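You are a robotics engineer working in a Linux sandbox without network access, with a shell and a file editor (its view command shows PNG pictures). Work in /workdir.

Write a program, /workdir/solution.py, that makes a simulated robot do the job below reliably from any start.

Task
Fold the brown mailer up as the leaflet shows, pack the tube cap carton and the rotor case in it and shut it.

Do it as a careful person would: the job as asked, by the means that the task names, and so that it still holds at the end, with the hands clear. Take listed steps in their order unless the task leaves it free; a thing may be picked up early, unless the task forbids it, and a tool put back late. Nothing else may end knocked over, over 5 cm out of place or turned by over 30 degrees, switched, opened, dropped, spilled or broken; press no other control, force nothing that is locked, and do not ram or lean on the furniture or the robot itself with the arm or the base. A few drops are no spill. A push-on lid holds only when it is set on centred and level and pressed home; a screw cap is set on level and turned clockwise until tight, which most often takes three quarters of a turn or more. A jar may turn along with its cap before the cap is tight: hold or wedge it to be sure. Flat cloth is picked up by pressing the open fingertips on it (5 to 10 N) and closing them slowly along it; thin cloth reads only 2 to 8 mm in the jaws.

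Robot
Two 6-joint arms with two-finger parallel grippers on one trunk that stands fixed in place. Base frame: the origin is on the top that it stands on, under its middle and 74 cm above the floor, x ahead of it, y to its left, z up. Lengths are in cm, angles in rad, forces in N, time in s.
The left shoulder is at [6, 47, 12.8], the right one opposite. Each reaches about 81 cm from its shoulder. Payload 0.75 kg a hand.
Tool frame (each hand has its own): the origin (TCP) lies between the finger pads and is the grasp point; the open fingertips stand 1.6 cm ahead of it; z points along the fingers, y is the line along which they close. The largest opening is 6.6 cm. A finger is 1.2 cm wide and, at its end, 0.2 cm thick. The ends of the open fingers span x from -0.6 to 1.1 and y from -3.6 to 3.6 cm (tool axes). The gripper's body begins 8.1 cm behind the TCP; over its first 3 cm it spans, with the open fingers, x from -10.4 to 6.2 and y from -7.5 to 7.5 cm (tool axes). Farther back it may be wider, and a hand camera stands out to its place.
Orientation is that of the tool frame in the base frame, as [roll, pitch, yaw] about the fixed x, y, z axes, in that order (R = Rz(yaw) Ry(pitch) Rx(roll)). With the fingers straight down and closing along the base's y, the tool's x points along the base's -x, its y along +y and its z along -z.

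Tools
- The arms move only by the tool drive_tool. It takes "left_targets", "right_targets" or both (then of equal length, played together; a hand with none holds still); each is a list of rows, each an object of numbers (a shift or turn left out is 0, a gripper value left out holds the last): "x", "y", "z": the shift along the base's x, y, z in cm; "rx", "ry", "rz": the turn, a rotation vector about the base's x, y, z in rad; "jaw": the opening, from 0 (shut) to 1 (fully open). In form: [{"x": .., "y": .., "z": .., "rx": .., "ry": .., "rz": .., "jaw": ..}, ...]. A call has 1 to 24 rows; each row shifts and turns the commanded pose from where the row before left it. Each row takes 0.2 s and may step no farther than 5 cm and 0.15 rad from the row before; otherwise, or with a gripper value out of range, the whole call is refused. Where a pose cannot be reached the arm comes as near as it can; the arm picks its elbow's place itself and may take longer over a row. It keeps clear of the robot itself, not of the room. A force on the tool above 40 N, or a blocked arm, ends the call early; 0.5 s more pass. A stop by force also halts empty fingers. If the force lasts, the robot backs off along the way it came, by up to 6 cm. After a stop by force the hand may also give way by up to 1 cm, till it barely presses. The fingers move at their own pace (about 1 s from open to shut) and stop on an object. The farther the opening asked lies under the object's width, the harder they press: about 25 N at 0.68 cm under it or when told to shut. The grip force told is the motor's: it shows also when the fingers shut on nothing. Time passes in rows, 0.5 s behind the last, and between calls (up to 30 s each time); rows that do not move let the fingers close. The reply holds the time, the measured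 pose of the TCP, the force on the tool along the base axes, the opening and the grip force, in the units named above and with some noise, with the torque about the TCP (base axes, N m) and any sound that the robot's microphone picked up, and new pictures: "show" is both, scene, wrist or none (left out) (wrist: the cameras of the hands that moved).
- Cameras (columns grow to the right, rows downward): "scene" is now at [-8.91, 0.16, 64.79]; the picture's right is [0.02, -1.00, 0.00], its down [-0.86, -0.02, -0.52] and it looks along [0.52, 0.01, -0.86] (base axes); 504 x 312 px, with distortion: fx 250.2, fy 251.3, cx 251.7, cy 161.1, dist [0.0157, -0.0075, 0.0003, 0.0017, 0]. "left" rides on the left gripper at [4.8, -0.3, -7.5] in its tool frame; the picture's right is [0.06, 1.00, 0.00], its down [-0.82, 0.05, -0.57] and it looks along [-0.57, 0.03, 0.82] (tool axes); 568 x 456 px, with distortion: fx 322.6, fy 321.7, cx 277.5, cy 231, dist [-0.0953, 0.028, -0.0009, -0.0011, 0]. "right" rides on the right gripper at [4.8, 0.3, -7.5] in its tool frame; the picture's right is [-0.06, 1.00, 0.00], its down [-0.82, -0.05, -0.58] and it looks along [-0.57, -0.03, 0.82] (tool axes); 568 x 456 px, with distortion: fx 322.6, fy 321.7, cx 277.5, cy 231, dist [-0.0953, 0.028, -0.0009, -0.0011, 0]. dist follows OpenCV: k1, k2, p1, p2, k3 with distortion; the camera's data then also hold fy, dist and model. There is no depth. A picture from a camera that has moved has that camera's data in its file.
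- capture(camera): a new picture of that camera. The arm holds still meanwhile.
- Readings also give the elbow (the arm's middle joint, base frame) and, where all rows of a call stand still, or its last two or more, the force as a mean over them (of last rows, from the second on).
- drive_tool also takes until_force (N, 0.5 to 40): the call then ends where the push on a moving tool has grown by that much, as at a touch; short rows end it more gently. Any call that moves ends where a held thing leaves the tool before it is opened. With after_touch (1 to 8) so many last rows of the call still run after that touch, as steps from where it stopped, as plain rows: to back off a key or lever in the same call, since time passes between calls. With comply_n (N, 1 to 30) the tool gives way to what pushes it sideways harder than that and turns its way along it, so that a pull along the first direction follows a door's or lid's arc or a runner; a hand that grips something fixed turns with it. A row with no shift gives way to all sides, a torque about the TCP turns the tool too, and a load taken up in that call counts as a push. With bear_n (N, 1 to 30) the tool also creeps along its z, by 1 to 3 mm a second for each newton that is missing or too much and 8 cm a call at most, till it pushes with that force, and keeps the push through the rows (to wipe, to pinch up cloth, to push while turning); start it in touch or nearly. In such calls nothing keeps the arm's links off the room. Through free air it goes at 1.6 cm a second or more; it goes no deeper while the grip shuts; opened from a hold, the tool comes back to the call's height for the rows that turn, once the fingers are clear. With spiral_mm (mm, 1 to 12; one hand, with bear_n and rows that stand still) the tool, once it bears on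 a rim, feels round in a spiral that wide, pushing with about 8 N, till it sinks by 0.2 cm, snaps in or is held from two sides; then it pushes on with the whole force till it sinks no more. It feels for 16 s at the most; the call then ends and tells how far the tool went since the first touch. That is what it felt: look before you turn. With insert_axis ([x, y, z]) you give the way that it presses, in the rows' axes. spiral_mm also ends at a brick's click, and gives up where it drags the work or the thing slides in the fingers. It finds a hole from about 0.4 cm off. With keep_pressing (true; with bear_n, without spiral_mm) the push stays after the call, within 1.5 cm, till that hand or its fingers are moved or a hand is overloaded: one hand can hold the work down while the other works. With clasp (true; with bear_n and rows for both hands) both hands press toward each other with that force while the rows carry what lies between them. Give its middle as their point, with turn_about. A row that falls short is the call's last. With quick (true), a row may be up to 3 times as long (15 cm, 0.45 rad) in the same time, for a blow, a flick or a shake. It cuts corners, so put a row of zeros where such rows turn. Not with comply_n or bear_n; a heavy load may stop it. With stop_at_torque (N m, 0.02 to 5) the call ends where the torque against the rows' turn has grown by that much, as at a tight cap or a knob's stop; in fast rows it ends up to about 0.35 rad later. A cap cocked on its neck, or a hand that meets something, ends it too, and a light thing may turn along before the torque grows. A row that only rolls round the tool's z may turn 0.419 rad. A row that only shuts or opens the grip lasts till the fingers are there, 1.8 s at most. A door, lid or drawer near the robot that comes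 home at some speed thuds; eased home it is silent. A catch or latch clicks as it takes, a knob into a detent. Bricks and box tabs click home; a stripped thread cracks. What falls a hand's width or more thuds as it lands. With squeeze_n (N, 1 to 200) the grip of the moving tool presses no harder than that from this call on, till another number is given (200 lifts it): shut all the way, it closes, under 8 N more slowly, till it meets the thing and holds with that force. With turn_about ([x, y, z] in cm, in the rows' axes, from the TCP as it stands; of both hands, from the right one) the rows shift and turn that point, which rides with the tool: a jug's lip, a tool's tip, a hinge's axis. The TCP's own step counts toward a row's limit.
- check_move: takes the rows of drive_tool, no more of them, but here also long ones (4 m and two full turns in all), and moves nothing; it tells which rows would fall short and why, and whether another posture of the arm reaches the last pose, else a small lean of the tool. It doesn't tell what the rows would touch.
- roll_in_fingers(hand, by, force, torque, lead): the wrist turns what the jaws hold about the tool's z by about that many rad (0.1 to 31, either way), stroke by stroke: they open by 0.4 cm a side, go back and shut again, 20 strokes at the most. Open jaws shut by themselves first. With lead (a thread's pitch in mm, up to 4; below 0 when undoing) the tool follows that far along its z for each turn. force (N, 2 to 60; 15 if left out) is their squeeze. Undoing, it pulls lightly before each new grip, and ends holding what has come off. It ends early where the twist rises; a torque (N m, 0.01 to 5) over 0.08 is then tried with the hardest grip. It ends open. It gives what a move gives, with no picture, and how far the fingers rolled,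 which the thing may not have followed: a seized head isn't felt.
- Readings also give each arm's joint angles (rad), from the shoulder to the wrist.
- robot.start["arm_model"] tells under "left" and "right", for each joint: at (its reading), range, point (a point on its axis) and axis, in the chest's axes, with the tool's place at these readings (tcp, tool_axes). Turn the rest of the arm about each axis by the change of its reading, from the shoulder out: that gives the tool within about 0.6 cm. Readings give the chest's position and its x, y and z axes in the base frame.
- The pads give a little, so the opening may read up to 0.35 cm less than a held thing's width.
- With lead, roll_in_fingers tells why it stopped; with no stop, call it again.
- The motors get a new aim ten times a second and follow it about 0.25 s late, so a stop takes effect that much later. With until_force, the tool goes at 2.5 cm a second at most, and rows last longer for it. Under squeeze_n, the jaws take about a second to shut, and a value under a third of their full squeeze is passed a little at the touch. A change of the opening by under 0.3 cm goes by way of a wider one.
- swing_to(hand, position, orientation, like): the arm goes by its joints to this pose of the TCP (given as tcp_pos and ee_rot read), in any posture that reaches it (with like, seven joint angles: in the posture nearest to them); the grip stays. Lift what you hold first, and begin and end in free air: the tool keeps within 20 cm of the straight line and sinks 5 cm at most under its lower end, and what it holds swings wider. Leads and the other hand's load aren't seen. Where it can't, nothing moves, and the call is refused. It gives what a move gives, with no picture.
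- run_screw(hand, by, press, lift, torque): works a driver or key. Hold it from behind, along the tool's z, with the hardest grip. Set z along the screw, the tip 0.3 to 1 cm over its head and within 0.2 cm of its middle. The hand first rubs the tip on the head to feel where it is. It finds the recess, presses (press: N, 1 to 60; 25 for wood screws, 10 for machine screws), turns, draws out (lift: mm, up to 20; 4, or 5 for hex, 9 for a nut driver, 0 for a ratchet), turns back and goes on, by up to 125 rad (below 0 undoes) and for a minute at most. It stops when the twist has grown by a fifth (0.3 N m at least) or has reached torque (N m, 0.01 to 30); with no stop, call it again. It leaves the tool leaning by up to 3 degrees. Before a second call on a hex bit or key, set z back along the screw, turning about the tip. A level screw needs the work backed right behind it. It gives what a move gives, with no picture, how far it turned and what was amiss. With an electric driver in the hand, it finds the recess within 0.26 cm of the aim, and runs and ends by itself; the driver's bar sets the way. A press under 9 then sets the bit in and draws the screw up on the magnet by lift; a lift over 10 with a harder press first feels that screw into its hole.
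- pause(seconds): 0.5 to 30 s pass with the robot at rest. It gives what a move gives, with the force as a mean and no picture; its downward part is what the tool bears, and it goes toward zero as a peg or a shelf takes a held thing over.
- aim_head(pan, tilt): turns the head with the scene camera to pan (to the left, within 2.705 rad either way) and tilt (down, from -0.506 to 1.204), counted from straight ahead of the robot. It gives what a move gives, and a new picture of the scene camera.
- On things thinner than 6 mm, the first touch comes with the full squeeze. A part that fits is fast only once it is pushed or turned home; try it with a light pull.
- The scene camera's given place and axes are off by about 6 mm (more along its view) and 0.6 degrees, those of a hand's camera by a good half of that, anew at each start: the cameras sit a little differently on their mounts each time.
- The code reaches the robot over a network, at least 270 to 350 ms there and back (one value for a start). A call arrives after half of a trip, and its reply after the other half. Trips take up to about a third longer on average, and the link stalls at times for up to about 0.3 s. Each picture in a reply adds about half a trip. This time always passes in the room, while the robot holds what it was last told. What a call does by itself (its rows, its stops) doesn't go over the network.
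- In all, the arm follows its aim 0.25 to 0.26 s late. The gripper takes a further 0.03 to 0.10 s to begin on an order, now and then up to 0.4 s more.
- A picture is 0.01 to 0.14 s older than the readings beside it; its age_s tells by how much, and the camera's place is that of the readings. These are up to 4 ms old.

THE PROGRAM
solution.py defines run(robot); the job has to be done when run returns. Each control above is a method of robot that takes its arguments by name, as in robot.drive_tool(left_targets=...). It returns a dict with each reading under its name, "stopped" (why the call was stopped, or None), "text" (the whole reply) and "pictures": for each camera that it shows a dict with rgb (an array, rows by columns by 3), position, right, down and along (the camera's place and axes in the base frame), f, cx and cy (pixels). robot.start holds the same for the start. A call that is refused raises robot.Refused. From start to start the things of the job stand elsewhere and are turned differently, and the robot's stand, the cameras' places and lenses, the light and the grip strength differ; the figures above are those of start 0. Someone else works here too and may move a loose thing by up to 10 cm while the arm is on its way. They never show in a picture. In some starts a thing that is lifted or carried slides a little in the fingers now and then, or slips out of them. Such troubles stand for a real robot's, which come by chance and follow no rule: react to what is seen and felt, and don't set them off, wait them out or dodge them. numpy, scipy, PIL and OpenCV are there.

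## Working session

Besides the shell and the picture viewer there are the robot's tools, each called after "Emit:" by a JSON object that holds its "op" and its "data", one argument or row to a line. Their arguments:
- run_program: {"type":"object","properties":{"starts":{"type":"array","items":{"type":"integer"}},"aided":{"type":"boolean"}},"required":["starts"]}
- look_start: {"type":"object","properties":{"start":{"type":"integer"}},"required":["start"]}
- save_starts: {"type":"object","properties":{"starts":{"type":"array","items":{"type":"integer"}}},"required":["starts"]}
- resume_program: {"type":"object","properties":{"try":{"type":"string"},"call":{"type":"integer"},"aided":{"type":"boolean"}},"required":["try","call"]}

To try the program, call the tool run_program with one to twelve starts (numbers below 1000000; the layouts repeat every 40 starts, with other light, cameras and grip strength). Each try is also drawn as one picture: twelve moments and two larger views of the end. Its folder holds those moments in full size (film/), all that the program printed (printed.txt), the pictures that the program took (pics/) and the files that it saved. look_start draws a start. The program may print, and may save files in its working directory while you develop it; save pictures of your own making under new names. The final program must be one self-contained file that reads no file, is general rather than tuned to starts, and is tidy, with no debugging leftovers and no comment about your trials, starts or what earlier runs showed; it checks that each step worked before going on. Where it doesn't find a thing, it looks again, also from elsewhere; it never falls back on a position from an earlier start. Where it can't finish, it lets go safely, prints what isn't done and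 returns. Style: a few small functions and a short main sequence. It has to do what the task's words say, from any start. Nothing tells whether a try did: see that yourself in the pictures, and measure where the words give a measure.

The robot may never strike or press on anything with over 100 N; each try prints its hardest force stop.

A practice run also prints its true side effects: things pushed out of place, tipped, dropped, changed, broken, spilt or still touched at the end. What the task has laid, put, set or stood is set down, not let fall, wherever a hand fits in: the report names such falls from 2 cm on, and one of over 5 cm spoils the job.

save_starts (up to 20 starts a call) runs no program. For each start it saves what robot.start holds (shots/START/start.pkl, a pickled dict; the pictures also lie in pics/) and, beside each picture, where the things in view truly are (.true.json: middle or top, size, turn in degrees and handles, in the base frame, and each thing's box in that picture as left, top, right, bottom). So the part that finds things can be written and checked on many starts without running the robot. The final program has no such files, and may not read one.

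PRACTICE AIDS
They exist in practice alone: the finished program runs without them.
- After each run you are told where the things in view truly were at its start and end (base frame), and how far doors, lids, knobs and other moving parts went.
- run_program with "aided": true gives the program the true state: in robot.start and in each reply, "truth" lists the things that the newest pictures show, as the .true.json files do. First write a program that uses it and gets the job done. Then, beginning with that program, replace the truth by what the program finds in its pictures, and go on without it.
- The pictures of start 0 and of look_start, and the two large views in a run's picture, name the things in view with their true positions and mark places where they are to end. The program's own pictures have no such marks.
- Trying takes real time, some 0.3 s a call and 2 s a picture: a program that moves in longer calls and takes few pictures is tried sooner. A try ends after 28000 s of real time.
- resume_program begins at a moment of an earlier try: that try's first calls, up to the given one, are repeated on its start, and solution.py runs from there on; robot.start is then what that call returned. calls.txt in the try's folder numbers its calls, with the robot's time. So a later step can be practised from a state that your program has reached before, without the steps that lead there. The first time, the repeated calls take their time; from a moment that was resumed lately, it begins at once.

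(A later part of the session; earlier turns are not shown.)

Emit:
{"op": "run_program", "data": {
  "starts": [37,19,25,3,12,30,36,21],
  "aided": true
}}

```text
start 37: the program ran to its end; ended at 312 s after 95 calls; force stops 1, the hardest at 40 N; side effects: none; picture: runs/062_start37/film.png
truly, at the start (base frame, cm): brown mailer middle [22.7, 2.4, 0.2], turned 95.0 degrees; tube cap carton middle [18.8, 30.3, 0.9], turned 23.0 degrees; brown mailer inside top [22.3, 2.3, 0.3], turned 95.0 degrees; rotor case middle [18.2, -29.6, 0.9], turned 30.0 degrees; brown mailer left wall top middle [24.0, -12.2, 0.2], turned to -0.0 degrees (shut 90.0, open 0.0); brown mailer left outer wall middle [23.7, -8.9, 0.2], turned to -0.0 degrees (shut 90.0, open 0.0); brown mailer left inner wall middle [24.3, -15.3, 0.2], turned to -0.0 degrees (shut 90.0, open 0.0); brown mailer left front ear middle [31.6, -7.1, 0.2], turned to -0.0 degrees (shut 90.0, open 0.0); brown mailer left back ear middle [15.7, -8.6, 0.2], turned to 0.0 degrees (shut 90.0, open 0.0); brown mailer front wall middle [30.7, 3.1, 0.2], turned to 0.0 degrees (shut 90.0, open 0.0); brown mailer right front ear middle [29.7, 13.3, 0.2], turned to -0.0 degrees (shut 90.0, open 0.0); brown mailer back wall middle [14.6, 1.6, 0.2], turned to -0.0 degrees (shut 90.0, open 0.0); brown mailer right outer wall middle [21.7, 13.6, 0.2], turned to -0.0 degrees (shut 90.0, open 0.0); brown mailer right wall top middle [21.4, 16.9, 0.2], turned to -0.0 degrees (shut 90.0, open 0.0); brown mailer right inner wall middle [21.1, 20.1, 0.2], turned to -0.0 degrees (shut 90.0, open 0.0); brown mailer left lid wing middle [7.6, -8.4, 0.2], turned to 0.0 degrees (shut 90.0, open 0.0)
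truly, at the end (base frame, cm): brown mailer middle [30.6, -0.3, 0.2], turned 90.0 degrees; tube cap carton middle [18.8, 30.3, 0.9], turned 23.0 degrees; brown mailer inside top [30.2, -0.3, 0.3], turned 90.0 degrees; rotor case middle [18.2, -29.6, 0.9], turned 30.0 degrees; brown mailer back wall middle [22.5, -0.3, 0.2], turned to 0.1 degrees (shut 90.0, open 0.0); brown mailer front wall middle [36.8, -0.2, 2.9], turned to 69.3 degrees (shut 90.0, open 0.0); brown mailer right outer wall middle [30.6, 11.0, 0.2], turned to 0.3 degrees (shut 90.0, open 0.0); brown mailer left outer wall middle [30.6, -11.6, 0.2], turned to 0.1 degrees (shut 90.0, open 0.0); brown mailer right back ear middle [22.6, 10.0, 0.2], turned to 0.3 degrees (shut 90.0, open 0.0); brown mailer left back ear middle [22.7, -10.5, 0.2], turned to 0.2 degrees (shut 90.0, open 0.0); brown mailer right front ear middle [36.7, 10.0, 2.8], turned to -0.1 degrees (shut 90.0, open 0.0); brown mailer left front ear middle [36.8, -10.5, 2.8], turned to -0.1 degrees (shut 90.0, open 0.0); brown mailer lid middle [14.6, -0.3, 0.2], turned to -0.0 degrees (shut 90.0, open 0.0); brown mailer right wall top middle [30.5, 14.3, 0.2], turned to 0.8 degrees (shut 90.0, open 0.0); brown mailer left wall top middle [30.7, -14.8, 0.2], turned to 0.8 degrees (shut 90.0, open 0.0); brown mailer right lid wing middle [14.5, 8.9, 0.9], turned to 19.0 degrees (shut 90.0, open 0.0)
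truly, parts that move: brown mailer left wall top turns from 90 (shut) to 0 (open) degrees: -0 at the start, -0 to 1.5 on the way, 0.8 at the end; brown mailer left outer wall turns from 90 (shut) to 0 (open) degrees: -0 at the start, -0.2 to 0.5 on the way, 0.1 at the end; brown mailer left inner wall turns from 90 (shut) to 0 (open) degrees: -0 at the start, -0 to 46.9 on the way, 18.9 at the end; brown mailer left front ear turns from 90 (shut) to 0 (open) degrees: -0 at the start, -0.1 to 0.1 on the way, -0.1 at the end; brown mailer left back ear turns from 90 (shut) to 0 (open) degrees: 0 at the start, 0 to 0.2 on the way, 0.2 at the end; brown mailer front wall turns from 90 (shut) to 0 (open) degrees: 0 at the start, 0 to 123.9 on the way, 69.3 at the end; brown mailer right front ear turns from 90 (shut) to 0 (open) degrees: -0 at the start, -0.1 to 0.3 on the way, -0.1 at the end; brown mailer back wall turns from 90 (shut) to 0 (open) degrees: -0 at the start, -0.1 to 1.8 on the way, 0.1 at the end

start 19: the program ran to its end; ended at 214 s after 56 calls; force stops 0; side effects: none; picture: runs/062_start19/film.png
truly, at the start (base frame, cm): brown mailer middle [13.2, 2.3, 0.2], turned 92.0 degrees; tube cap carton middle [18.2, 34.1, 0.9], turned -81.0 degrees; brown mailer inside top [12.8, 2.2, 0.3], turned 92.0 degrees; rotor case middle [7.0, -33.0, 0.9], turned 152.0 degrees; brown mailer left front ear middle [21.5, -7.7, 0.2], turned to -0.0 degrees (shut 90.0, open 0.0); brown mailer front wall middle [21.2, 2.6, 0.2], turned to 0.0 degrees (shut 90.0, open 0.0); brown mailer left outer wall middle [13.6, -9.0, 0.2], turned to -0.0 degrees (shut 90.0, open 0.0); brown mailer left wall top middle [13.7, -12.3, 0.2], turned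 to -0.0 degrees (shut 90.0, open 0.0); brown mailer left inner wall middle [13.8, -15.5, 0.2], turned to -0.0 degrees (shut 90.0, open 0.0); brown mailer right front ear middle [20.7, 12.8, 0.2], turned to -0.0 degrees (shut 90.0, open 0.0); brown mailer left back ear middle [5.6, -8.3, 0.2], turned to 0.0 degrees (shut 90.0, open 0.0); brown mailer right outer wall middle [12.7, 13.5, 0.2], turned to -0.0 degrees (shut 90.0, open 0.0); brown mailer back wall middle [5.0, 1.9, 0.2], turned to -0.0 degrees (shut 90.0, open 0.0); brown mailer right inner wall middle [12.5, 20.0, 0.2], turned to -0.0 degrees (shut 90.0, open 0.0); brown mailer right wall top middle [12.6, 16.8, 0.2], turned to -0.0 degrees (shut 90.0, open 0.0); brown mailer right back ear middle [4.8, 12.2, 0.2], turned to 0.0 degrees (shut 90.0, open 0.0)
truly, at the end (base frame, cm): brown mailer middle [23.4, -1.1, 0.2], turned 89.0 degrees; tube cap carton middle [18.2, 34.1, 0.9], turned -81.0 degrees; brown mailer inside top [23.0, -1.1, 0.3], turned 89.0 degrees; rotor case middle [7.0, -33.0, 0.9], turned 152.0 degrees; brown mailer left inner wall middle [23.1, -18.7, 1.2], turned to 20.2 degrees (shut 90.0, open 0.0); brown mailer right inner wall middle [23.7, 16.5, 1.1], turned to 20.2 degrees (shut 90.0, open 0.0); brown mailer left wall top middle [23.2, -15.7, 0.2], turned to 0.2 degrees (shut 90.0, open 0.0); brown mailer right wall top middle [23.7, 13.5, 0.2], turned to 0.2 degrees (shut 90.0, open 0.0); brown mailer left front ear middle [31.2, -11.5, 0.2], turned to 0.5 degrees (shut 90.0, open 0.0); brown mailer left outer wall middle [23.2, -12.4, 0.2], turned to -0.1 degrees (shut 90.0, open 0.0); brown mailer right outer wall middle [23.6, 10.2, 0.2], turned to -0.1 degrees (shut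 90.0, open 0.0); brown mailer right front ear middle [31.5, 9.0, 0.2], turned to 0.3 degrees (shut 90.0, open 0.0); brown mailer left back ear middle [15.3, -11.2, 0.2], turned to 0.1 degrees (shut 90.0, open 0.0); brown mailer right back ear middle [15.6, 9.3, 0.2], turned to 0.2 degrees (shut 90.0, open 0.0); brown mailer front wall middle [31.5, -1.2, 0.2], turned to 0.0 degrees (shut 90.0, open 0.0); brown mailer left lid wing middle [7.2, -10.2, 0.2], turned to 0.0 degrees (shut 90.0, open 0.0)
truly, parts that move: brown mailer left front ear turns from 90 (shut) to 0 (open) degrees: -0 at the start, -0 to 0.5 on the way, 0.5 at the end; brown mailer front wall turns from 90 (shut) to 0 (open) degrees: 0 at the start, 0 to 0.2 on the way, 0 at the end; brown mailer left outer wall turns from 90 (shut) to 0 (open) degrees: -0 at the start, -0.2 to 0.2 on the way, -0.1 at the end; brown mailer left wall top turns from 90 (shut) to 0 (open) degrees: -0 at the start, -0 to 1.6 on the way, 0.2 at the end; brown mailer left inner wall turns from 90 (shut) to 0 (open) degrees: -0 at the start, -0 to 48.9 on the way, 20.2 at the end; brown mailer right front ear turns from 90 (shut) to 0 (open) degrees: -0 at the start, -0 to 0.3 on the way, 0.3 at the end; brown mailer left back ear turns from 90 (shut) to 0 (open) degrees: 0 at the start, 0 to 0.1 on the way, 0.1 at the end; brown mailer right outer wall turns from 90 (shut) to 0 (open) degrees: -0 at the start, -0.2 to 0.1 on the way, -0.1 at the end

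start 25: the program ran to its end; ended at 247 s after 75 calls; force stops 0; side effects: none; picture: runs/062_start25/film.png
truly, at the start (base frame, cm): brown mailer middle [23.4, 3.7, 0.2], turned 76.0 degrees; tube cap carton middle [1.4, 23.2, 0.9], turned -107.0 degrees; brown mailer inside top [23.0, 3.8, 0.3], turned 76.0 degrees; rotor case middle [4.2, -16.1, 0.9], turned -4.0 degrees; brown mailer left front ear middle [28.7, -8.1, 0.2], turned to -0.0 degrees (shut 90.0, open 0.0); brown mailer front wall middle [31.2, 1.8, 0.2], turned to 0.0 degrees (shut 90.0, open 0.0); brown mailer left outer wall middle [20.7, -7.3, 0.2], turned to -0.0 degrees (shut 90.0, open 0.0); brown mailer left wall top middle [20.0, -10.5, 0.2], turned to -0.0 degrees (shut 90.0, open 0.0); brown mailer left inner wall middle [19.2, -13.6, 0.2], turned to -0.0 degrees (shut 90.0, open 0.0); brown mailer right inner wall middle [27.6, 21.0, 0.2], turned to -0.0 degrees (shut 90.0, open 0.0); brown mailer right wall top middle [26.8, 17.9, 0.2], turned to -0.0 degrees (shut 90.0, open 0.0); brown mailer right front ear middle [33.5, 11.8, 0.2], turned to -0.0 degrees (shut 90.0, open 0.0); brown mailer right outer wall middle [26.0, 14.7, 0.2], turned to -0.0 degrees (shut 90.0, open 0.0); brown mailer left back ear middle [13.3, -4.4, 0.2], turned to 0.0 degrees (shut 90.0, open 0.0); brown mailer back wall middle [15.5, 5.6, 0.2], turned to -0.0 degrees (shut 90.0, open 0.0); brown mailer right back ear middle [18.1, 15.5, 0.2], turned to 0.0 degrees (shut 90.0, open 0.0)
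truly, at the end (base frame, cm): brown mailer middle [22.7, -0.4, 0.2], turned 89.0 degrees; tube cap carton middle [1.4, 23.2, 0.9], turned -107.0 degrees; brown mailer inside top [22.3, -0.4, 0.3], turned 89.0 degrees; rotor case middle [4.5, -21.2, 0.9], turned -1.0 degrees; brown mailer left inner wall middle [22.4, -18.0, 1.1], turned to 18.3 degrees (shut 90.0, open 0.0); brown mailer right inner wall middle [23.0, 17.2, 1.2], turned to 19.6 degrees (shut 90.0, open 0.0); brown mailer left wall top middle [22.4, -15.0, 0.2], turned to 0.4 degrees (shut 90.0, open 0.0); brown mailer right wall top middle [22.9, 14.2, 0.2], turned to 0.5 degrees (shut 90.0, open 0.0); brown mailer left front ear middle [30.5, -10.7, 0.2], turned to 0.1 degrees (shut 90.0, open 0.0); brown mailer left outer wall middle [22.5, -11.7, 0.2], turned to 0.1 degrees (shut 90.0, open 0.0); brown mailer right front ear middle [30.8, 9.7, 0.2], turned to 0.2 degrees (shut 90.0, open 0.0); brown mailer right outer wall middle [22.9, 10.9, 0.2], turned to -0.0 degrees (shut 90.0, open 0.0); brown mailer left back ear middle [14.6, -10.5, 0.2], turned to 0.1 degrees (shut 90.0, open 0.0); brown mailer right back ear middle [14.9, 10.0, 0.2], turned to 0.1 degrees (shut 90.0, open 0.0); brown mailer front wall middle [30.7, -0.5, 0.2], turned to 0.3 degrees (shut 90.0, open 0.0); brown mailer left lid wing middle [6.5, -9.5, 0.2], turned to 0.0 degrees (shut 90.0, open 0.0)
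truly, parts that move: brown mailer left front ear turns from 90 (shut) to 0 (open) degrees: -0 at the start, -0 to 0.1 on the way, 0.1 at the end; brown mailer front wall turns from 90 (shut) to 0 (open) degrees: 0 at the start, 0 to 0.8 on the way, 0.3 at the end; brown mailer left outer wall turns from 90 (shut) to 0 (open) degrees: -0 at the start, -0.2 to 0.4 on the way, 0.1 at the end; brown mailer left wall top turns from 90 (shut) to 0 (open) degrees: -0 at the start, -0.2 to 0.7 on the way, 0.4 at the end; brown mailer left inner wall turns from 90 (shut) to 0 (open) degrees: -0 at the start, -0 to 46 on the way, 18.3 at the end; brown mailer right inner wall turns from 90 (shut) to 0 (open) degrees: -0 at the start, -0 to 47.8 on the way, 19.6 at the end; brown mailer right wall top turns from 90 (shut) to 0 (open) degrees: -0 at the start, -0.3 to 1.7 on the way, 0.5 at the end; brown mailer right front ear turns from 90 (shut) to 0 (open) degrees: -0 at the start, -0 to 0.2 on the way, 0.2 at the end

start 3: the program ran to its end; ended at 219 s after 57 calls; force stops 0; side effects: none; picture: runs/062_start3/film.png
truly, at the start (base frame, cm): brown mailer middle [13.5, -1.0, 0.2], turned 103.0 degrees; tube cap carton middle [11.0, 30.9, 0.9], turned -15.0 degrees; brown mailer inside top [13.1, -1.0, 0.3], turned 103.0 degrees; rotor case middle [3.5, -23.1, 0.9], turned -10.0 degrees; brown mailer left front ear middle [23.5, -9.2, 0.2], turned to -0.0 degrees (shut 90.0, open 0.0); brown mailer front wall middle [21.4, 0.8, 0.2], turned to 0.0 degrees (shut 90.0, open 0.0); brown mailer left wall top middle [16.7, -15.2, 0.2], turned to -0.0 degrees (shut 90.0, open 0.0); brown mailer left outer wall middle [16.0, -12.0, 0.2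], turned to -0.0 degrees (shut 90.0, open 0.0); brown mailer left inner wall middle [17.4, -18.3, 0.2], turned to -0.0 degrees (shut 90.0, open 0.0); brown mailer right front ear middle [19.0, 10.8, 0.2], turned to -0.0 degrees (shut 90.0, open 0.0); brown mailer left back ear middle [8.0, -12.7, 0.2], turned to 0.0 degrees (shut 90.0, open 0.0); brown mailer right outer wall middle [11.0, 10.1, 0.2], turned to -0.0 degrees (shut 90.0, open 0.0); brown mailer right wall top middle [10.3, 13.3, 0.2], turned to -0.0 degrees (shut 90.0, open 0.0); brown mailer right inner wall middle [9.6, 16.4, 0.2], turned to -0.0 degrees (shut 90.0, open 0.0); brown mailer back wall middle [5.6, -2.7, 0.2], turned to -0.0 degrees (shut 90.0, open 0.0); brown mailer left lid wing middle [-0.1, -13.6, 0.2], turned to 0.0 degrees (shut 90.0, open 0.0)
truly, at the end (base frame, cm): brown mailer middle [23.6, -1.0, 0.2], turned 91.0 degrees; tube cap carton middle [11.0, 30.9, 0.9], turned -15.0 degrees; brown mailer inside top [23.2, -1.1, 0.3], turned 91.0 degrees; rotor case middle [3.5, -23.1, 0.9], turned -10.0 degrees; brown mailer left inner wall middle [23.8, -18.7, 1.1], turned to 18.9 degrees (shut 90.0, open 0.0); brown mailer right inner wall middle [23.4, 16.5, 1.2], turned to 20.5 degrees (shut 90.0, open 0.0); brown mailer left wall top middle [23.8, -15.6, 0.2], turned to -0.3 degrees (shut 90.0, open 0.0); brown mailer left front ear middle [31.7, -11.2, 0.2], turned to 0.5 degrees (shut 90.0, open 0.0); brown mailer right wall top middle [23.4, 13.5, 0.2], turned to 0.5 degrees (shut 90.0, open 0.0); brown mailer left outer wall middle [23.8, -12.3, 0.2], turned to 0.2 degrees (shut 90.0, open 0.0); brown mailer right front ear middle [31.5, 9.3, 0.2], turned to 0.3 degrees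 (shut 90.0, open 0.0); brown mailer right outer wall middle [23.5, 10.2, 0.2], turned to 0.0 degrees (shut 90.0, open 0.0); brown mailer left back ear middle [15.8, -11.4, 0.2], turned to 0.3 degrees (shut 90.0, open 0.0); brown mailer right back ear middle [15.5, 9.1, 0.2], turned to 0.2 degrees (shut 90.0, open 0.0); brown mailer front wall middle [31.7, -1.0, 0.2], turned to 0.0 degrees (shut 90.0, open 0.0); brown mailer left lid wing middle [7.7, -10.6, 0.2], turned to 0.0 degrees (shut 90.0, open 0.0)
truly, parts that move: brown mailer left front ear turns from 90 (shut) to 0 (open) degrees: -0 at the start, -0 to 0.5 on the way, 0.5 at the end; brown mailer front wall turns from 90 (shut) to 0 (open) degrees: 0 at the start, 0 to 0.4 on the way, 0 at the end; brown mailer left wall top turns from 90 (shut) to 0 (open) degrees: -0 at the start, -0.4 to 1.1 on the way, -0.3 at the end; brown mailer left outer wall turns from 90 (shut) to 0 (open) degrees: -0 at the start, -0.2 to 0.2 on the way, 0.2 at the end; brown mailer left inner wall turns from 90 (shut) to 0 (open) degrees: -0 at the start, -0 to 47 on the way, 18.9 at the end; brown mailer right front ear turns from 90 (shut) to 0 (open) degrees: -0 at the start, -0 to 0.3 on the way, 0.3 at the end; brown mailer left back ear turns from 90 (shut) to 0 (open) degrees: 0 at the start, 0 to 0.3 on the way, 0.3 at the end; brown mailer right outer wall turns from 90 (shut) to 0 (open) degrees: -0 at the start, -0.2 to 0.1 on the way, 0 at the end

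start 12: the program ran to its end; ended at 253 s after 80 calls; force stops 1, the hardest at 40 N; side effects: none; picture: runs/062_start12/film.png
truly, at the start (base frame, cm): brown mailer middle [17.2, -1.2, 0.2], turned 60.0 degrees; tube cap carton middle [16.7, 20.4, 0.9], turned 70.0 degrees; brown mailer inside top [16.9, -1.0, 0.3], turned 60.0 degrees; rotor case middle [21.9, -24.5, 0.9], turned -39.0 degrees; brown mailer right front ear middle [29.3, 3.6, 0.2], turned to -0.0 degrees (shut 90.0, open 0.0); brown mailer right inner wall middle [26.1, 14.1, 0.2], turned to -0.0 degrees (shut 90.0, open 0.0); brown mailer right wall top middle [24.5, 11.4, 0.2], turned to -0.0 degrees (shut 90.0, open 0.0); brown mailer right outer wall middle [22.9, 8.5, 0.2], turned to -0.0 degrees (shut 90.0, open 0.0); brown mailer front wall middle [24.2, -5.3, 0.2], turned to 0.0 degrees (shut 90.0, open 0.0); brown mailer left front ear middle [19.0, -14.1, 0.2], turned to -0.0 degrees (shut 90.0, open 0.0); brown mailer right back ear middle [15.5, 11.6, 0.2], turned to 0.0 degrees (shut 90.0, open 0.0); brown mailer back wall middle [10.2, 2.8, 0.2], turned to -0.0 degrees (shut 90.0, open 0.0); brown mailer left outer wall middle [11.6, -11.0, 0.2], turned to -0.0 degrees (shut 90.0, open 0.0); brown mailer right lid wing middle [8.0, 14.9, 0.2], turned to 0.0 degrees (shut 90.0, open 0.0); brown mailer left wall top middle [9.9, -13.9, 0.2], turned to -0.0 degrees (shut 90.0, open 0.0); brown mailer left inner wall middle [8.3, -16.6, 0.2], turned to -0.0 degrees (shut 90.0, open 0.0)
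truly, at the end (base frame, cm): brown mailer middle [22.4, -1.1, 0.2], turned 85.0 degrees; tube cap carton middle [17.2, 29.7, 0.9], turned -1.0 degrees; brown mailer inside top [22.0, -1.1, 0.3], turned 85.0 degrees; rotor case middle [18.6, -30.7, 0.9], turned -39.0 degrees; brown mailer right inner wall middle [23.9, 16.4, 1.2], turned to 20.4 degrees (shut 90.0, open 0.0); brown mailer left inner wall middle [20.9, -18.7, 1.2], turned to 19.8 degrees (shut 90.0, open 0.0); brown mailer right wall top middle [23.6, 13.4, 0.2], turned to 0.6 degrees (shut 90.0, open 0.0); brown mailer left wall top middle [21.2, -15.6, 0.2], turned to 0.6 degrees (shut 90.0, open 0.0); brown mailer left front ear middle [29.5, -12.0, 0.2], turned to 0.8 degrees (shut 90.0, open 0.0); brown mailer left outer wall middle [21.5, -12.4, 0.2], turned to 0.2 degrees (shut 90.0, open 0.0); brown mailer right outer wall middle [23.4, 10.1, 0.2], turned to 0.1 degrees (shut 90.0, open 0.0); brown mailer right front ear middle [31.2, 8.4, 0.2], turned to 0.1 degrees (shut 90.0, open 0.0); brown mailer right back ear middle [15.4, 9.8, 0.2], turned to 0.1 degrees (shut 90.0, open 0.0); brown mailer left back ear middle [13.6, -10.6, 0.2], turned to 0.3 degrees (shut 90.0, open 0.0); brown mailer front wall middle [30.5, -1.8, 0.2], turned to 0.1 degrees (shut 90.0, open 0.0); brown mailer right lid wing middle [7.2, 9.6, 0.2], turned to 0.2 degrees (shut 90.0, open 0.0)
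truly, parts that move: brown mailer right front ear turns from 90 (shut) to 0 (open) degrees: -0 at the start, -0 to 0.1 on the way, 0.1 at the end; brown mailer right inner wall turns from 90 (shut) to 0 (open) degrees: -0 at the start, -0 to 49.9 on the way, 20.4 at the end; brown mailer right wall top turns from 90 (shut) to 0 (open) degrees: -0 at the start, -0 to 1.7 on the way, 0.6 at the end; brown mailer right outer wall turns from 90 (shut) to 0 (open) degrees: -0 at the start, -0.2 to 0.1 on the way, 0.1 at the end; brown mailer front wall turns from 90 (shut) to 0 (open) degrees: 0 at the start, 0 to 1.2 on the way, 0.1 at the end; brown mailer left front ear turns from 90 (shut) to 0 (open) degrees: -0 at the start, -0 to 0.8 on the way, 0.8 at the end; brown mailer right back ear turns from 90 (shut) to 0 (open) degrees: 0 at the start, 0 to 0.1 on the way, 0.1 at the end; brown mailer back wall turns from 90 (shut) to 0 (open) degrees: -0 at the start, -0.1 to -0 on the way, -0 at the end

start 30: the program ran to its end; ended at 114 s after 38 calls; force stops 0; side effects: mailer front is still touched; picture: runs/062_start30/film.png
truly, at the start (base frame, cm): brown mailer middle [14.4, 0.8, 0.2], turned -116.0 degrees; tube cap carton middle [19.4, -28.1, 0.9], turned 31.0 degrees; brown mailer inside top [14.8, 0.6, 0.3], turned -116.0 degrees; rotor case middle [14.6, 29.4, 0.9], turned 96.0 degrees; brown mailer tuck flap middle [35.6, -9.6, 0.2], turned to -0.0 degrees (shut 90.0, open 0.0); brown mailer lid middle [28.8, -6.3, 0.2], turned to -0.0 degrees (shut 90.0, open 0.0); brown mailer right lid wing middle [24.7, -14.7, 0.2], turned to 0.0 degrees (shut 90.0, open 0.0); brown mailer left lid wing middle [32.9, 2.1, 0.2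], turned to 0.0 degrees (shut 90.0, open 0.0); brown mailer back wall middle [21.7, -2.8, 0.2], turned to -0.0 degrees (shut 90.0, open 0.0); mailer leaflet middle [47.9, 9.6, 13.3], turned -81.0 degrees; brown mailer right back ear middle [17.1, -11.9, 0.2], turned to 0.0 degrees (shut 90.0, open 0.0); brown mailer left back ear middle [26.0, 6.5, 0.2], turned to 0.0 degrees (shut 90.0, open 0.0); brown mailer left inner wall middle [22.2, 16.7, 0.2], turned to -0.0 degrees (shut 90.0, open 0.0); brown mailer left wall top middle [20.8, 13.9, 0.2], turned to -0.0 degrees (shut 90.0, open 0.0); brown mailer right outer wall middle [9.4, -9.4, 0.2], turned to -0.0 degrees (shut 90.0, open 0.0); brown mailer left outer wall middle [19.3, 10.9, 0.2], turned to -0.0 degrees (shut 90.0, open 0.0)
truly, at the end (base frame, cm): brown mailer middle [15.0, 1.4, 0.2], turned -119.0 degrees; tube cap carton middle [21.4, -34.2, 0.9], turned -3.0 degrees; brown mailer inside top [15.4, 1.2, 0.3], turned -119.0 degrees; rotor case middle [14.6, 29.4, 0.9], turned 96.0 degrees; brown mailer left front ear middle [12.9, 14.2, 0.2], turned to 0.1 degrees (shut 90.0, open 0.0); brown mailer front wall middle [7.9, 5.3, 0.2], turned to -0.0 degrees (shut 90.0, open 0.0); brown mailer left outer wall middle [20.4, 11.4, 0.2], turned to 0.0 degrees (shut 90.0, open 0.0); brown mailer left wall top middle [22.0, 14.2, 0.2], turned to 0.0 degrees (shut 90.0, open 0.0); brown mailer left inner wall middle [23.5, 17.0, 0.2], turned to 0.0 degrees (shut 90.0, open 0.0); brown mailer right front ear middle [3.1, -3.8, 0.2], turned to 0.0 degrees (shut 90.0, open 0.0); brown mailer left back ear middle [26.9, 6.6, 0.2], turned to 0.0 degrees (shut 90.0, open 0.0); brown mailer back wall middle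 [22.1, -2.5, 0.2], turned to -0.0 degrees (shut 90.0, open 0.0); brown mailer right outer wall middle [9.6, -8.5, 0.2], turned to 0.1 degrees (shut 90.0, open 0.0); brown mailer right wall top middle [8.0, -11.4, 0.2], turned to 0.0 degrees (shut 90.0, open 0.0); brown mailer right lid wing middle [24.7, -14.5, 0.2], turned to 0.0 degrees (shut 90.0, open 0.0); brown mailer right back ear middle [17.1, -11.4, 0.2], turned to 0.2 degrees (shut 90.0, open 0.0)
truly, parts that move: brown mailer tuck flap turns from 90 (shut) to 0 (open) degrees: -0 at the start, -0 to -0 on the way, 0 at the end; brown mailer lid turns from 90 (shut) to 0 (open) degrees: -0 at the start, -0 to -0 on the way, 0 at the end; brown mailer right lid wing turns from 90 (shut) to 0 (open) degrees: 0 at the start, 0 to 0 on the way, 0 at the end; brown mailer left lid wing turns from 90 (shut) to 0 (open) degrees: 0 at the start, 0 to 0 on the way, 0 at the end; brown mailer back wall turns from 90 (shut) to 0 (open) degrees: -0 at the start, -0 to -0 on the way, -0 at the end; brown mailer right back ear turns from 90 (shut) to 0 (open) degrees: 0 at the start, 0 to 0.2 on the way, 0.2 at the end; brown mailer left back ear turns from 90 (shut) to 0 (open) degrees: 0 at the start, 0 to 0 on the way, 0 at the end; brown mailer left inner wall turns from 90 (shut) to 0 (open) degrees: -0 at the start, -0 to -0 on the way, 0 at the end

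start 36: the program ran to its end; ended at 232 s after 67 calls; force stops 0; side effects: none; picture: runs/062_start36/film.png
truly, at the start (base frame, cm): brown mailer middle [16.3, -9.4, 0.2], turned 105.0 degrees; tube cap carton middle [0.0, 23.3, 0.9], turned -102.0 degrees; brown mailer inside top [15.9, -9.5, 0.3], turned 105.0 degrees; rotor case middle [7.6, -31.3, 0.9], turned 63.0 degrees; brown mailer left inner wall middle [21.0, -26.6, 0.2], turned to -0.0 degrees (shut 90.0, open 0.0); brown mailer left wall top middle [20.2, -23.5, 0.2], turned to -0.0 degrees (shut 90.0, open 0.0); brown mailer left front ear middle [26.7, -17.2, 0.2], turned to -0.0 degrees (shut 90.0, open 0.0); brown mailer left outer wall middle [19.3, -20.3, 0.2], turned to -0.0 degrees (shut 90.0, open 0.0); brown mailer left back ear middle [11.3, -21.4, 0.2], turned to 0.0 degrees (shut 90.0, open 0.0); brown mailer front wall middle [24.1, -7.3, 0.2], turned to 0.0 degrees (shut 90.0, open 0.0); brown mailer left lid wing middle [3.3, -22.7, 0.2], turned to 0.0 degrees (shut 90.0, open 0.0); brown mailer back wall middle [8.5, -11.5, 0.2], turned to -0.0 degrees (shut 90.0, open 0.0)
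truly, at the end (base frame, cm): brown mailer middle [23.5, -1.0, 0.2], turned 88.0 degrees; tube cap carton middle [0.0, 23.3, 0.9], turned -102.0 degrees; brown mailer inside top [23.1, -0.9, 0.3], turned 88.0 degrees; rotor case middle [7.6, -31.3, 0.9], turned 63.0 degrees; brown mailer left inner wall middle [22.9, -18.6, 1.1], turned to 18.6 degrees (shut 90.0, open 0.0); brown mailer right inner wall middle [24.0, 16.7, 1.1], turned to 18.6 degrees (shut 90.0, open 0.0); brown mailer left wall top middle [23.0, -15.5, 0.2], turned to -0.3 degrees (shut 90.0, open 0.0); brown mailer right wall top middle [23.9, 13.6, 0.2], turned to -0.3 degrees (shut 90.0, open 0.0); brown mailer left front ear middle [31.1, -11.5, 0.2], turned to 0.1 degrees (shut 90.0, open 0.0); brown mailer left outer wall middle [23.1, -12.3, 0.2], turned to 0.2 degrees (shut 90.0, open 0.0); brown mailer right outer wall middle [23.8, 10.3, 0.2], turned to 0.0 degrees (shut 90.0, open 0.0); brown mailer right front ear middle [31.7, 9.0, 0.2], turned to 0.1 degrees (shut 90.0, open 0.0); brown mailer left back ear middle [15.2, -10.9, 0.2], turned to 0.1 degrees (shut 90.0, open 0.0); brown mailer right back ear middle [15.8, 9.5, 0.2], turned to 0.1 degrees (shut 90.0, open 0.0); brown mailer front wall middle [31.5, -1.2, 0.2], turned to 0.3 degrees (shut 90.0, open 0.0); brown mailer left lid wing middle [7.1, -9.8, 0.2], turned to 0.0 degrees (shut 90.0, open 0.0)
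truly, parts that move: brown mailer left inner wall turns from 90 (shut) to 0 (open) degrees: -0 at the start, -0 to 45.7 on the way, 18.6 at the end; brown mailer left wall top turns from 90 (shut) to 0 (open) degrees: -0 at the start, -0.3 to 0.7 on the way, -0.3 at the end; brown mailer left front ear turns from 90 (shut) to 0 (open) degrees: -0 at the start, -0 to 0.1 on the way, 0.1 at the end; brown mailer left outer wall turns from 90 (shut) to 0 (open) degrees: -0 at the start, -0.2 to 0.2 on the way, 0.2 at the end; brown mailer left back ear turns from 90 (shut) to 0 (open) degrees: 0 at the start, 0 to 0.1 on the way, 0.1 at the end; brown mailer front wall turns from 90 (shut) to 0 (open) degrees: 0 at the start, 0 to 0.3 on the way, 0.3 at the end; brown mailer left lid wing turns from 90 (shut) to 0 (open) degrees: 0 at the start, 0 to 0 on the way, 0 at the end; brown mailer back wall turns from 90 (shut) to 0 (open) degrees: -0 at the start, -0.1 to -0 on the way, -0 at the end

start 21: the program ran to its end; ended at 226 s after 65 calls; force stops 0; side effects: none; picture: runs/062_start21/film.png
truly, at the start (base frame, cm): brown mailer middle [17.6, 3.6, 0.2], turned 70.0 degrees; tube cap carton middle [19.6, 35.2, 0.9], turned 5.0 degrees; brown mailer inside top [17.2, 3.8, 0.3], turned 70.0 degrees; rotor case middle [22.0, -31.9, 0.9], turned -96.0 degrees; brown mailer left front ear middle [21.6, -8.7, 0.2], turned to -0.0 degrees (shut 90.0, open 0.0); brown mailer front wall middle [25.2, 0.9, 0.2], turned to 0.0 degrees (shut 90.0, open 0.0); brown mailer left outer wall middle [13.8, -7.0, 0.2], turned to -0.0 degrees (shut 90.0, open 0.0); brown mailer left wall top middle [12.7, -10.1, 0.2], turned to -0.0 degrees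 (shut 90.0, open 0.0); brown mailer right front ear middle [28.6, 10.6, 0.2], turned to -0.0 degrees (shut 90.0, open 0.0); brown mailer right inner wall middle [23.6, 20.4, 0.2], turned to -0.0 degrees (shut 90.0, open 0.0); brown mailer right wall top middle [22.5, 17.4, 0.2], turned to -0.0 degrees (shut 90.0, open 0.0); brown mailer left inner wall middle [11.6, -13.1, 0.2], turned to -0.0 degrees (shut 90.0, open 0.0); brown mailer right outer wall middle [21.4, 14.3, 0.2], turned to -0.0 degrees (shut 90.0, open 0.0); brown mailer left back ear middle [6.7, -3.3, 0.2], turned to 0.0 degrees (shut 90.0, open 0.0); brown mailer back wall middle [10.0, 6.4, 0.2], turned to -0.0 degrees (shut 90.0, open 0.0); brown mailer right back ear middle [13.6, 16.0, 0.2], turned to 0.0 degrees (shut 90.0, open 0.0)
truly, at the end (base frame, cm): brown mailer middle [22.9, 0.0, 0.2], turned 87.0 degrees; tube cap carton middle [19.6, 35.2, 0.9], turned 5.0 degrees; brown mailer inside top [22.5, 0.1, 0.3], turned 87.0 degrees; rotor case middle [22.0, -31.9, 0.9], turned -96.0 degrees; brown mailer right inner wall middle [23.9, 17.6, 1.2], turned to 20.2 degrees (shut 90.0, open 0.0); brown mailer left inner wall middle [21.9, -17.6, 1.1], turned to 18.8 degrees (shut 90.0, open 0.0); brown mailer right wall top middle [23.8, 14.6, 0.2], turned to 0.4 degrees (shut 90.0, open 0.0); brown mailer left wall top middle [22.0, -14.5, 0.2], turned to 0.5 degrees (shut 90.0, open 0.0); brown mailer left front ear middle [30.2, -10.7, 0.2], turned to 0.1 degrees (shut 90.0, open 0.0); brown mailer right outer wall middle [23.6, 11.3, 0.2], turned to 0.0 degrees (shut 90.0, open 0.0); brown mailer left outer wall middle [22.2, -11.3, 0.2], turned to 0.2 degrees (shut 90.0, open 0.0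); brown mailer right front ear middle [31.5, 9.8, 0.2], turned to 0.0 degrees (shut 90.0, open 0.0); brown mailer right back ear middle [15.6, 10.7, 0.2], turned to 0.1 degrees (shut 90.0, open 0.0); brown mailer left back ear middle [14.4, -9.7, 0.2], turned to 0.1 degrees (shut 90.0, open 0.0); brown mailer front wall middle [31.0, -0.5, 0.2], turned to 0.7 degrees (shut 90.0, open 0.0); brown mailer right lid wing middle [7.4, 10.3, 0.2], turned to 0.0 degrees (shut 90.0, open 0.0)
truly, parts that move: brown mailer left front ear turns from 90 (shut) to 0 (open) degrees: -0 at the start, -0 to 0.1 on the way, 0.1 at the end; brown mailer front wall turns from 90 (shut) to 0 (open) degrees: 0 at the start, 0 to 0.8 on the way, 0.7 at the end; brown mailer left outer wall turns from 90 (shut) to 0 (open) degrees: -0 at the start, -0.2 to 0.3 on the way, 0.2 at the end; brown mailer left wall top turns from 90 (shut) to 0 (open) degrees: -0 at the start, -0.3 to 0.8 on the way, 0.5 at the end; brown mailer right front ear turns from 90 (shut) to 0 (open) degrees: -0 at the start, -0 to -0 on the way, 0 at the end; brown mailer right inner wall turns from 90 (shut) to 0 (open) degrees: -0 at the start, -0 to 48.5 on the way, 20.2 at the end; brown mailer right wall top turns from 90 (shut) to 0 (open) degrees: -0 at the start, -0 to 1.7 on the way, 0.4 at the end; brown mailer left inner wall turns from 90 (shut) to 0 (open) degrees: -0 at the start, -0 to 46.6 on the way, 18.8 at the end
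```

```bash
cd /workdir && for d in runs/062*; do echo "## $d"; grep -E '^!|^== ' $d/log.txt | grep -B1 -E '^!|== end' | grep -v '^--' | cut -c1-150; done
```

```text
## runs/062_start12
== 4 crease_front_wall right from call 48 t=156 clock 01:59:40
! crease_front_wall (right): stopped in row 3 (right hand): the force on the tool passed its limit at 40 N (the readings are from after the stop); the
! crease_front_wall (right) did not take.
! crease_front_wall (right) did not take.
== end 02:02:51
## runs/062_start19
== 4 crease_front_wall right from call 37 t=141 clock 01:59:25
! crease_front_wall (right) did not take.
! crease_front_wall (right) did not take.
! crease_front_wall (right) did not take.
== end 02:01:34
## runs/062_start21
== 4 crease_front_wall right from call 37 t=133 clock 01:59:03
! crease_front_wall (right) did not take.
! crease_front_wall (right) did not take.
! crease_front_wall (right) did not take.
== end 02:02:08
## runs/062_start25
== 4 crease_front_wall right from call 46 t=153 clock 01:59:32
! crease_front_wall (right) did not take.
! crease_front_wall (right) did not take.
! crease_front_wall (right) did not take.
== end 02:02:37
## runs/062_start3
== 4 crease_front_wall right from call 38 t=146 clock 01:59:37
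! crease_front_wall (right) did not take.
! crease_front_wall (right) did not take.
! crease_front_wall (right) did not take.
== end 02:01:48
## runs/062_start30
== 2 crease_inner_wall left from call 25 t=79 clock 01:57:05
! crease_inner_wall (left): the left hand did not come down on the card.
! crease_inner_wall (left): the left hand did not come down on the card.
! crease_inner_wall (left): the left hand did not come down on the card.
== end 01:58:13
## runs/062_start36
== 2 crease_inner_wall left from call 16 t=54 clock 01:55:48
! crease_inner_wall (left) did not take.
! crease_inner_wall (left) did not take.
== 4 crease_front_wall right from call 60 t=206 clock 02:01:21
! crease_front_wall (right) did not take.
== end 02:02:12
## runs/062_start37
== 4 crease_front_wall right from call 38 t=127 clock 01:58:58
! crease_front_wall (right) did not take.
! crease_front_wall (right) did not take.
== 7 fold_back_wall left from call 91 t=301 clock 02:05:12
! fold_back_wall (left): stopped in row 2 (right hand): the force on the tool passed its limit at 40 N (the readings are from after the stop); the com
== end 02:05:34
```

```bash
cd /workdir && grep -h -E 'grip<crease' runs/062*/log.txt | awk '{$1="";$2="";$3="";print}' | sed 's/lag//' | cut -c1-75 | sort -k1,1 | paste - - | column -t -s$'\t'; for r in 3 21; do grep -A6 '== 4' runs/062_start$r/log.txt | cut -c1-120; done;  grep -A7 '== 2' runs/062_start30/log.txt | cut -c1-140; grep offsets runs/062_start30/log.txt;  grep -A7 '== 2' runs/062_start36/log.txt | cut -c1-140; grep -E 'crease<|follow' runs/062_start36/log.txt | sed -n 4,16p | cut -c1-130; tail -8 runs/062_start37/log.txt | cut -c1-150
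```

```text
== 4 crease_front_wall right from call 38 t=146 clock 01:59:37
39 149s approach<crease r[4.7 -3. 5.3] lag[-0. 0. 0.2] F8 w6.57 rot[-0.2 -0.1 -0.1] 
   #22 glance 0.96 at 21.1,-0.3,3 agree 0.98 clear 10 err -0.88,-0.54,-0.1
40 153s crease<crease_front_wall r[4.7 -3. 0.3] lag[0. -0.2 -0.1] F28 w6.61 rot[-0.6 -0.2 0.4] 
41 159s grip<crease r[4.7 -3. 0.3] lag[-0.1 -0.2 -0.1] F29 w6.32 rot[-0.8 -0.3 0.8] 
42 163s crease<crease_front_wall r[4.7 -3.2 0.3] lag[-0.7 -0.8 -2.2] F9 w0.00 rot[-0.6 3.6 -1.2] 
43 166s crease<crease_front_wall r[4.7 -3.2 8.3] lag[0.1 0.2 0.1] F6 w0.59 rot[-0. -0.3 0.2] 
== 4 crease_front_wall right from call 37 t=133 clock 01:59:03
38 136s approach<crease r[4.7 -3. 5.3] lag[-0.1 0.1 0. ] F8 w6.58 rot[0.1 -0.1 0.2] 
   #21 glance 0.98 at 22.1,0.7,-5 agree 0.98 clear 10 err -0.16,0.06,-0.0
39 140s crease<crease_front_wall r[4.7 -3. 0.3] lag[-0.2 -0.2 0. ] F33 w6.61 rot[-0.2 0. 0.8] 
40 146s grip<crease r[4.7 -3. 0.3] lag[-0.2 -0.1 0. ] F30 w6.40 rot[-0.4 -0.3 1. ] 
41 150s crease<crease_front_wall r[4.6 -3.1 0.3] lag[-1.5 -0.4 -2.2] F10 w0.00 rot[-0.6 3.6 -0.2] 
42 153s crease<crease_front_wall r[4.6 -3.1 8.3] lag[0.1 0.1 0.1] F5 w0.59 rot[0.4 -0.2 -0. ] 
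== 2 crease_inner_wall left from call 25 t=79 clock 01:57:05
26 83s approach<hold l[8.3 -5.5 7.3] lag[0.1 -0.1 -0.2] F0 w0.00 
   #17 glance 0.82 at 13.1,0.9,155 agree 0.82 clear 103 err -1.27,0.07,1.3 Lout=-0(-6)
27 86s hold<square_up l[8.3 -5.5 0.3] lag[0.5 -0.7 -0.8] F3 w0.00 
! crease_inner_wall (left): the left hand did not come down on the card.
28 88s release<let_go l[9.1 -7.5 7.2] lag[-0. 0. 0.1] F3 w1.99 
29 91s release<let_go r[-24.3 14.4 26.8] lag[0. 0. -0.1] F4 w6.58 
30 93s look_from<survey l[-6. -24.9 19. ] lag[-0. 0.1 0.1] F4 w6.58 r[-23.6 13.2 19. ] lag[0.1 0.2 -0.1] F2 w6.58 
   offsets [-0.26  1.03 -0.24  3.79  1.42 -0.67] [ 0.64 -0.41  1.28  2.63 -1.72 -1.97]
== 2 crease_inner_wall left from call 16 t=54 clock 01:55:48
17 58s approach<hold l[-0. 11.5 7.3] lag[-0.1 -0.1 0. ] F5 w0.00 
   #14 glance 0.90 at 15.9,-9.8,15 agree 0.94 clear 15 err -0.37,-0.37,0.3
18 60s hold<square_up l[0. 11.5 0.3] lag[-0.1 0. 0.2] F16 w0.00 
19 63s approach<hold r[-0. -11.5 7.3] lag[-0.3 -0.1 0. ] F4 w0.00 
   #15 glance 0.97 at 16.0,-9.6,15 agree 0.98 clear 16 err -0.28,-0.06,0.3
20 65s hold<square_up r[-0. -11.5 0.3] lag[-0.2 -0.1 -0. ] F18 w0.00 
21 69s slide<drag l[-0.1 11.3 0.3] lag[0.1 0.3 0.1] F7 w0.00 r[-0. -11.5 0.3] lag[0.7 0.4 0. ] F10 w0.00 
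   #16 follow 0.87 at 21.9,-0.5,3 agree 0.90 clear 254 err -0.24,-0.12,-0.5
28 87s crease<crease_inner_wall l[2.5 14.2 0.3] lag[-0.1 0.2 -0. ] F21 w6.58 rot[0.5 0.4 -0.3] 
30 98s crease<crease_inner_wall l[2.3 14.5 0.3] lag[-0.2 -0.5 -1.5] F4 w0.00 rot[-1.1 0.8 0. ] 
31 101s crease<crease_inner_wall l[2.3 14.5 8.3] lag[-0.1 -0.2 0. ] F6 w0.61 rot[0.2 -0.4 -0.2] 
   #18 follow 0.87 at 21.9,0.8,4 agree 0.90 clear 252 err -0.29,-0.12,-0.4
34 113s crease<crease_inner_wall l[2.5 14.2 0.3] lag[-0.1 0.2 -0.1] F25 w6.58 rot[0.4 0.2 -0.4] 
36 124s crease<crease_inner_wall l[2.4 14.5 0.3] lag[-0.1 -0.4 -1.4] F7 w0.00 rot[-1.3 0.6 0.1] 
37 127s crease<crease_inner_wall l[2.4 14.5 8.3] lag[0.2 -0.2 -0.1] F7 w0.61 rot[0.2 -0.2 -0. ] 
   #20 follow 0.87 at 21.9,2.1,5 agree 0.90 clear 250 err -0.30,-0.12,-0.2
   #23 follow 0.90 at 22.4,-0.6,-1 agree 0.91 clear 242 err -0.25,-0.09,-0.3
50 162s crease<crease_inner_wall l[2.5 14.2 0.3] lag[-0.2 0.2 -0.1] F23 w6.54 rot[0.5 0.5 -0.6] 
52 173s crease<crease_inner_wall l[2.3 14.5 0.3] lag[0.2 -0. -0.2] F26 w5.34 rot[-0.6 0.8 0. ] 
53 176s crease<crease_inner_wall l[2.3 14.5 8.3] lag[0.2 0. -0. ] F6 w5.86 rot[0.2 -0.2 0.1] 
92 306s approach<hold r[-2. -0. 7.3] lag[-0.1 0.2 0. ] F11 w6.59 
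   #37 glance 0.96 at 30.8,-0.4,0 agree 0.97 clear 21 err 0.30,-0.08,0.3
93 309s hold<fold_back_wall r[-2. -0. 0.3] lag[0. 0.1 -0.3] F18 w6.56 
94 310s slide<drag r[-2. -0. 0.3] lag[-0.9 -0.3 -0.3] F3 w6.59 stopped in row 2 (right hand): the force on the tool passed its limit at 40 N (the read
! fold_back_wall (left): stopped in row 2 (right hand): the force on the tool passed its limit at 40 N (the readings are from after the stop); the com
95 312s print l[-2.8 21. 19. ] lag[0. -0. 0.] F1 w6.59 r[-2.9 -0.3 0. ] lag[0. 0. 0.] F3 w6.59 
   #38 abort at 31.8,0.0,0 err 1.20,0.30,0.0
== end 02:05:34bash: column: command not found
```

```bash
cd /workdir && grep -n -A22 'def clamp' tools/base4.py | cut -c1-230
```

```text
188:def clamp(b,h,e,n,amax=60,N=12,P=22,flip=1,w=6.6,show=None,gap=.3):
189-    """e: edge point, n: outward normal. inner finger presses, outer finger lifts the edge"""
190-    ax=np.cross(n,Z);R0=frame(-Z,y=-n*flip);tip=np.array([0,flip*w/2,1.6])
191-    Rk=lambda a:rot(ax,a)@R0
192-    p=e-n*(w-gap)+.3*Z
193-    b.jv(h,p+5*Z,Rk(-4),tip,w=w)
194-    b.mv(h,p+Z,step=2,tail=0);b.mv(h,p,F=-6*Z,step=.4,show=show);p=b.now(h)
195-    b.mv(h,p,Rk(-3),F=-P*Z,tail=0)
196-    b.jaw(h,0,squeeze_n=N,show=show)
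197-    p=p+n*.0;b.tip[h]=np.array([0,flip*b.last[h+'_grip_width']/2,1.6]);p=b.at(h)[0]*Z+b.now(h)*[1,1,0]
198-    a0=-3
199-    for a in range(10,amax+1,10):
200-        A=np.linspace(a0,a,4)[1:];a0=a
201-        b.mv(h,[p]*3,[Rk(k) for k in A],F=-P*Z,show=show)
202-        if b.last[h+'_grip_width']<4: break
203-    b.mv(h,[p,p-1.5*b.at(h)[1][:,2]+Z],w=[5.6,5.8,6.6],squeeze_n=200,show=show)
204-
205-def turn(b,h,c,ax,deg,F=None,n=None,**kw):
206-    p,R=b.at(h);n=n or 1+int(abs(deg)/6);Q=[rot(ax,deg*k/n) for k in range(1,n+1)]
207-    return b.mv(h,[c+q@(p-c) for q in Q],[q@R for q in Q],F=F,step=2,**kw)
208-# articulated mailer + hand model (box coords)
209-def _poly(*p): return np.array(p,float)
210-def _panels():
--
276:def clamp(b,h,e,n,amax=40,N=18,P=20,flip=1,w=6.6,show=None,gap=.3,side=0):
277-    """e: edge point, n: outward normal. inner finger presses, outer finger lifts the edge"""
278-    ax=np.cross(n,Z);R0=frame(-Z-ax*np.tan(np.radians(side)),y=-n*flip);tip=np.array([0,flip*w/2,1.6])
279-    Rk=lambda a:rot(ax,a)@R0
280-    p=e-n*(w-gap)+.3*Z
281-    b.jv(h,p+5*Z,Rk(-4),tip,w=w)
282-    b.mv(h,p+Z,step=2,tail=0);b.mv(h,p,F=-6*Z,step=.4);p=b.now(h)
283-    b.mv(h,p,Rk(-3),F=-P*Z,tail=0)
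284-    b.jaw(h,0,squeeze_n=N)
285-    w1=b.last[h+'_grip_width'];b.tip[h]=np.array([0,flip*w1/2,1.6]);p=b.at(h)[0]*Z+b.now(h)*[1,1,0]
286-    A=np.linspace(0,amax,14)
287-    b.mv(h,[p]*len(A),[Rk(k) for k in A],F=-P*Z,show=show)
288-    w1=min(6.6,b.last[h+'_grip_width']+.5)
289-    b.mv(h,[p+.3*Z,p-1.5*b.at(h)[1][:,2]+2*Z,p+7*Z],w=w1,step=2,squeeze_n=200,show=show)
290-def carry(b,h,name,As,F=None,**kw):
291-    """move the hand, which holds the panel, through these fold angles"""
292-    p,R=b.at(h);Q,t=place(name,b.A);p,R=Q.T@(p-t),Q.T@R;P=[];Rs=[]
293-    for A in As:
294-        b.A.update(A);Q,t=place(name,b.A);P.append(Q@p+t);Rs.append(Q@R)
295-    return b.mv(h,P,Rs,F=F,step=2,**kw)
296-def ramp(n,**ends): return [{k:np.interp(i,np.linspace(0,n,len(v)),v) for k,v in ends.items()} for i in range(1,n+1)]
297-def press(b,h,p,lu,lv,y,F=12,w=6.6):
298-    z=unit([-np.tan(np.radians(lu)),-np.tan(np.radians(lv)),-1]);yy=np.cross(Z,z)
```

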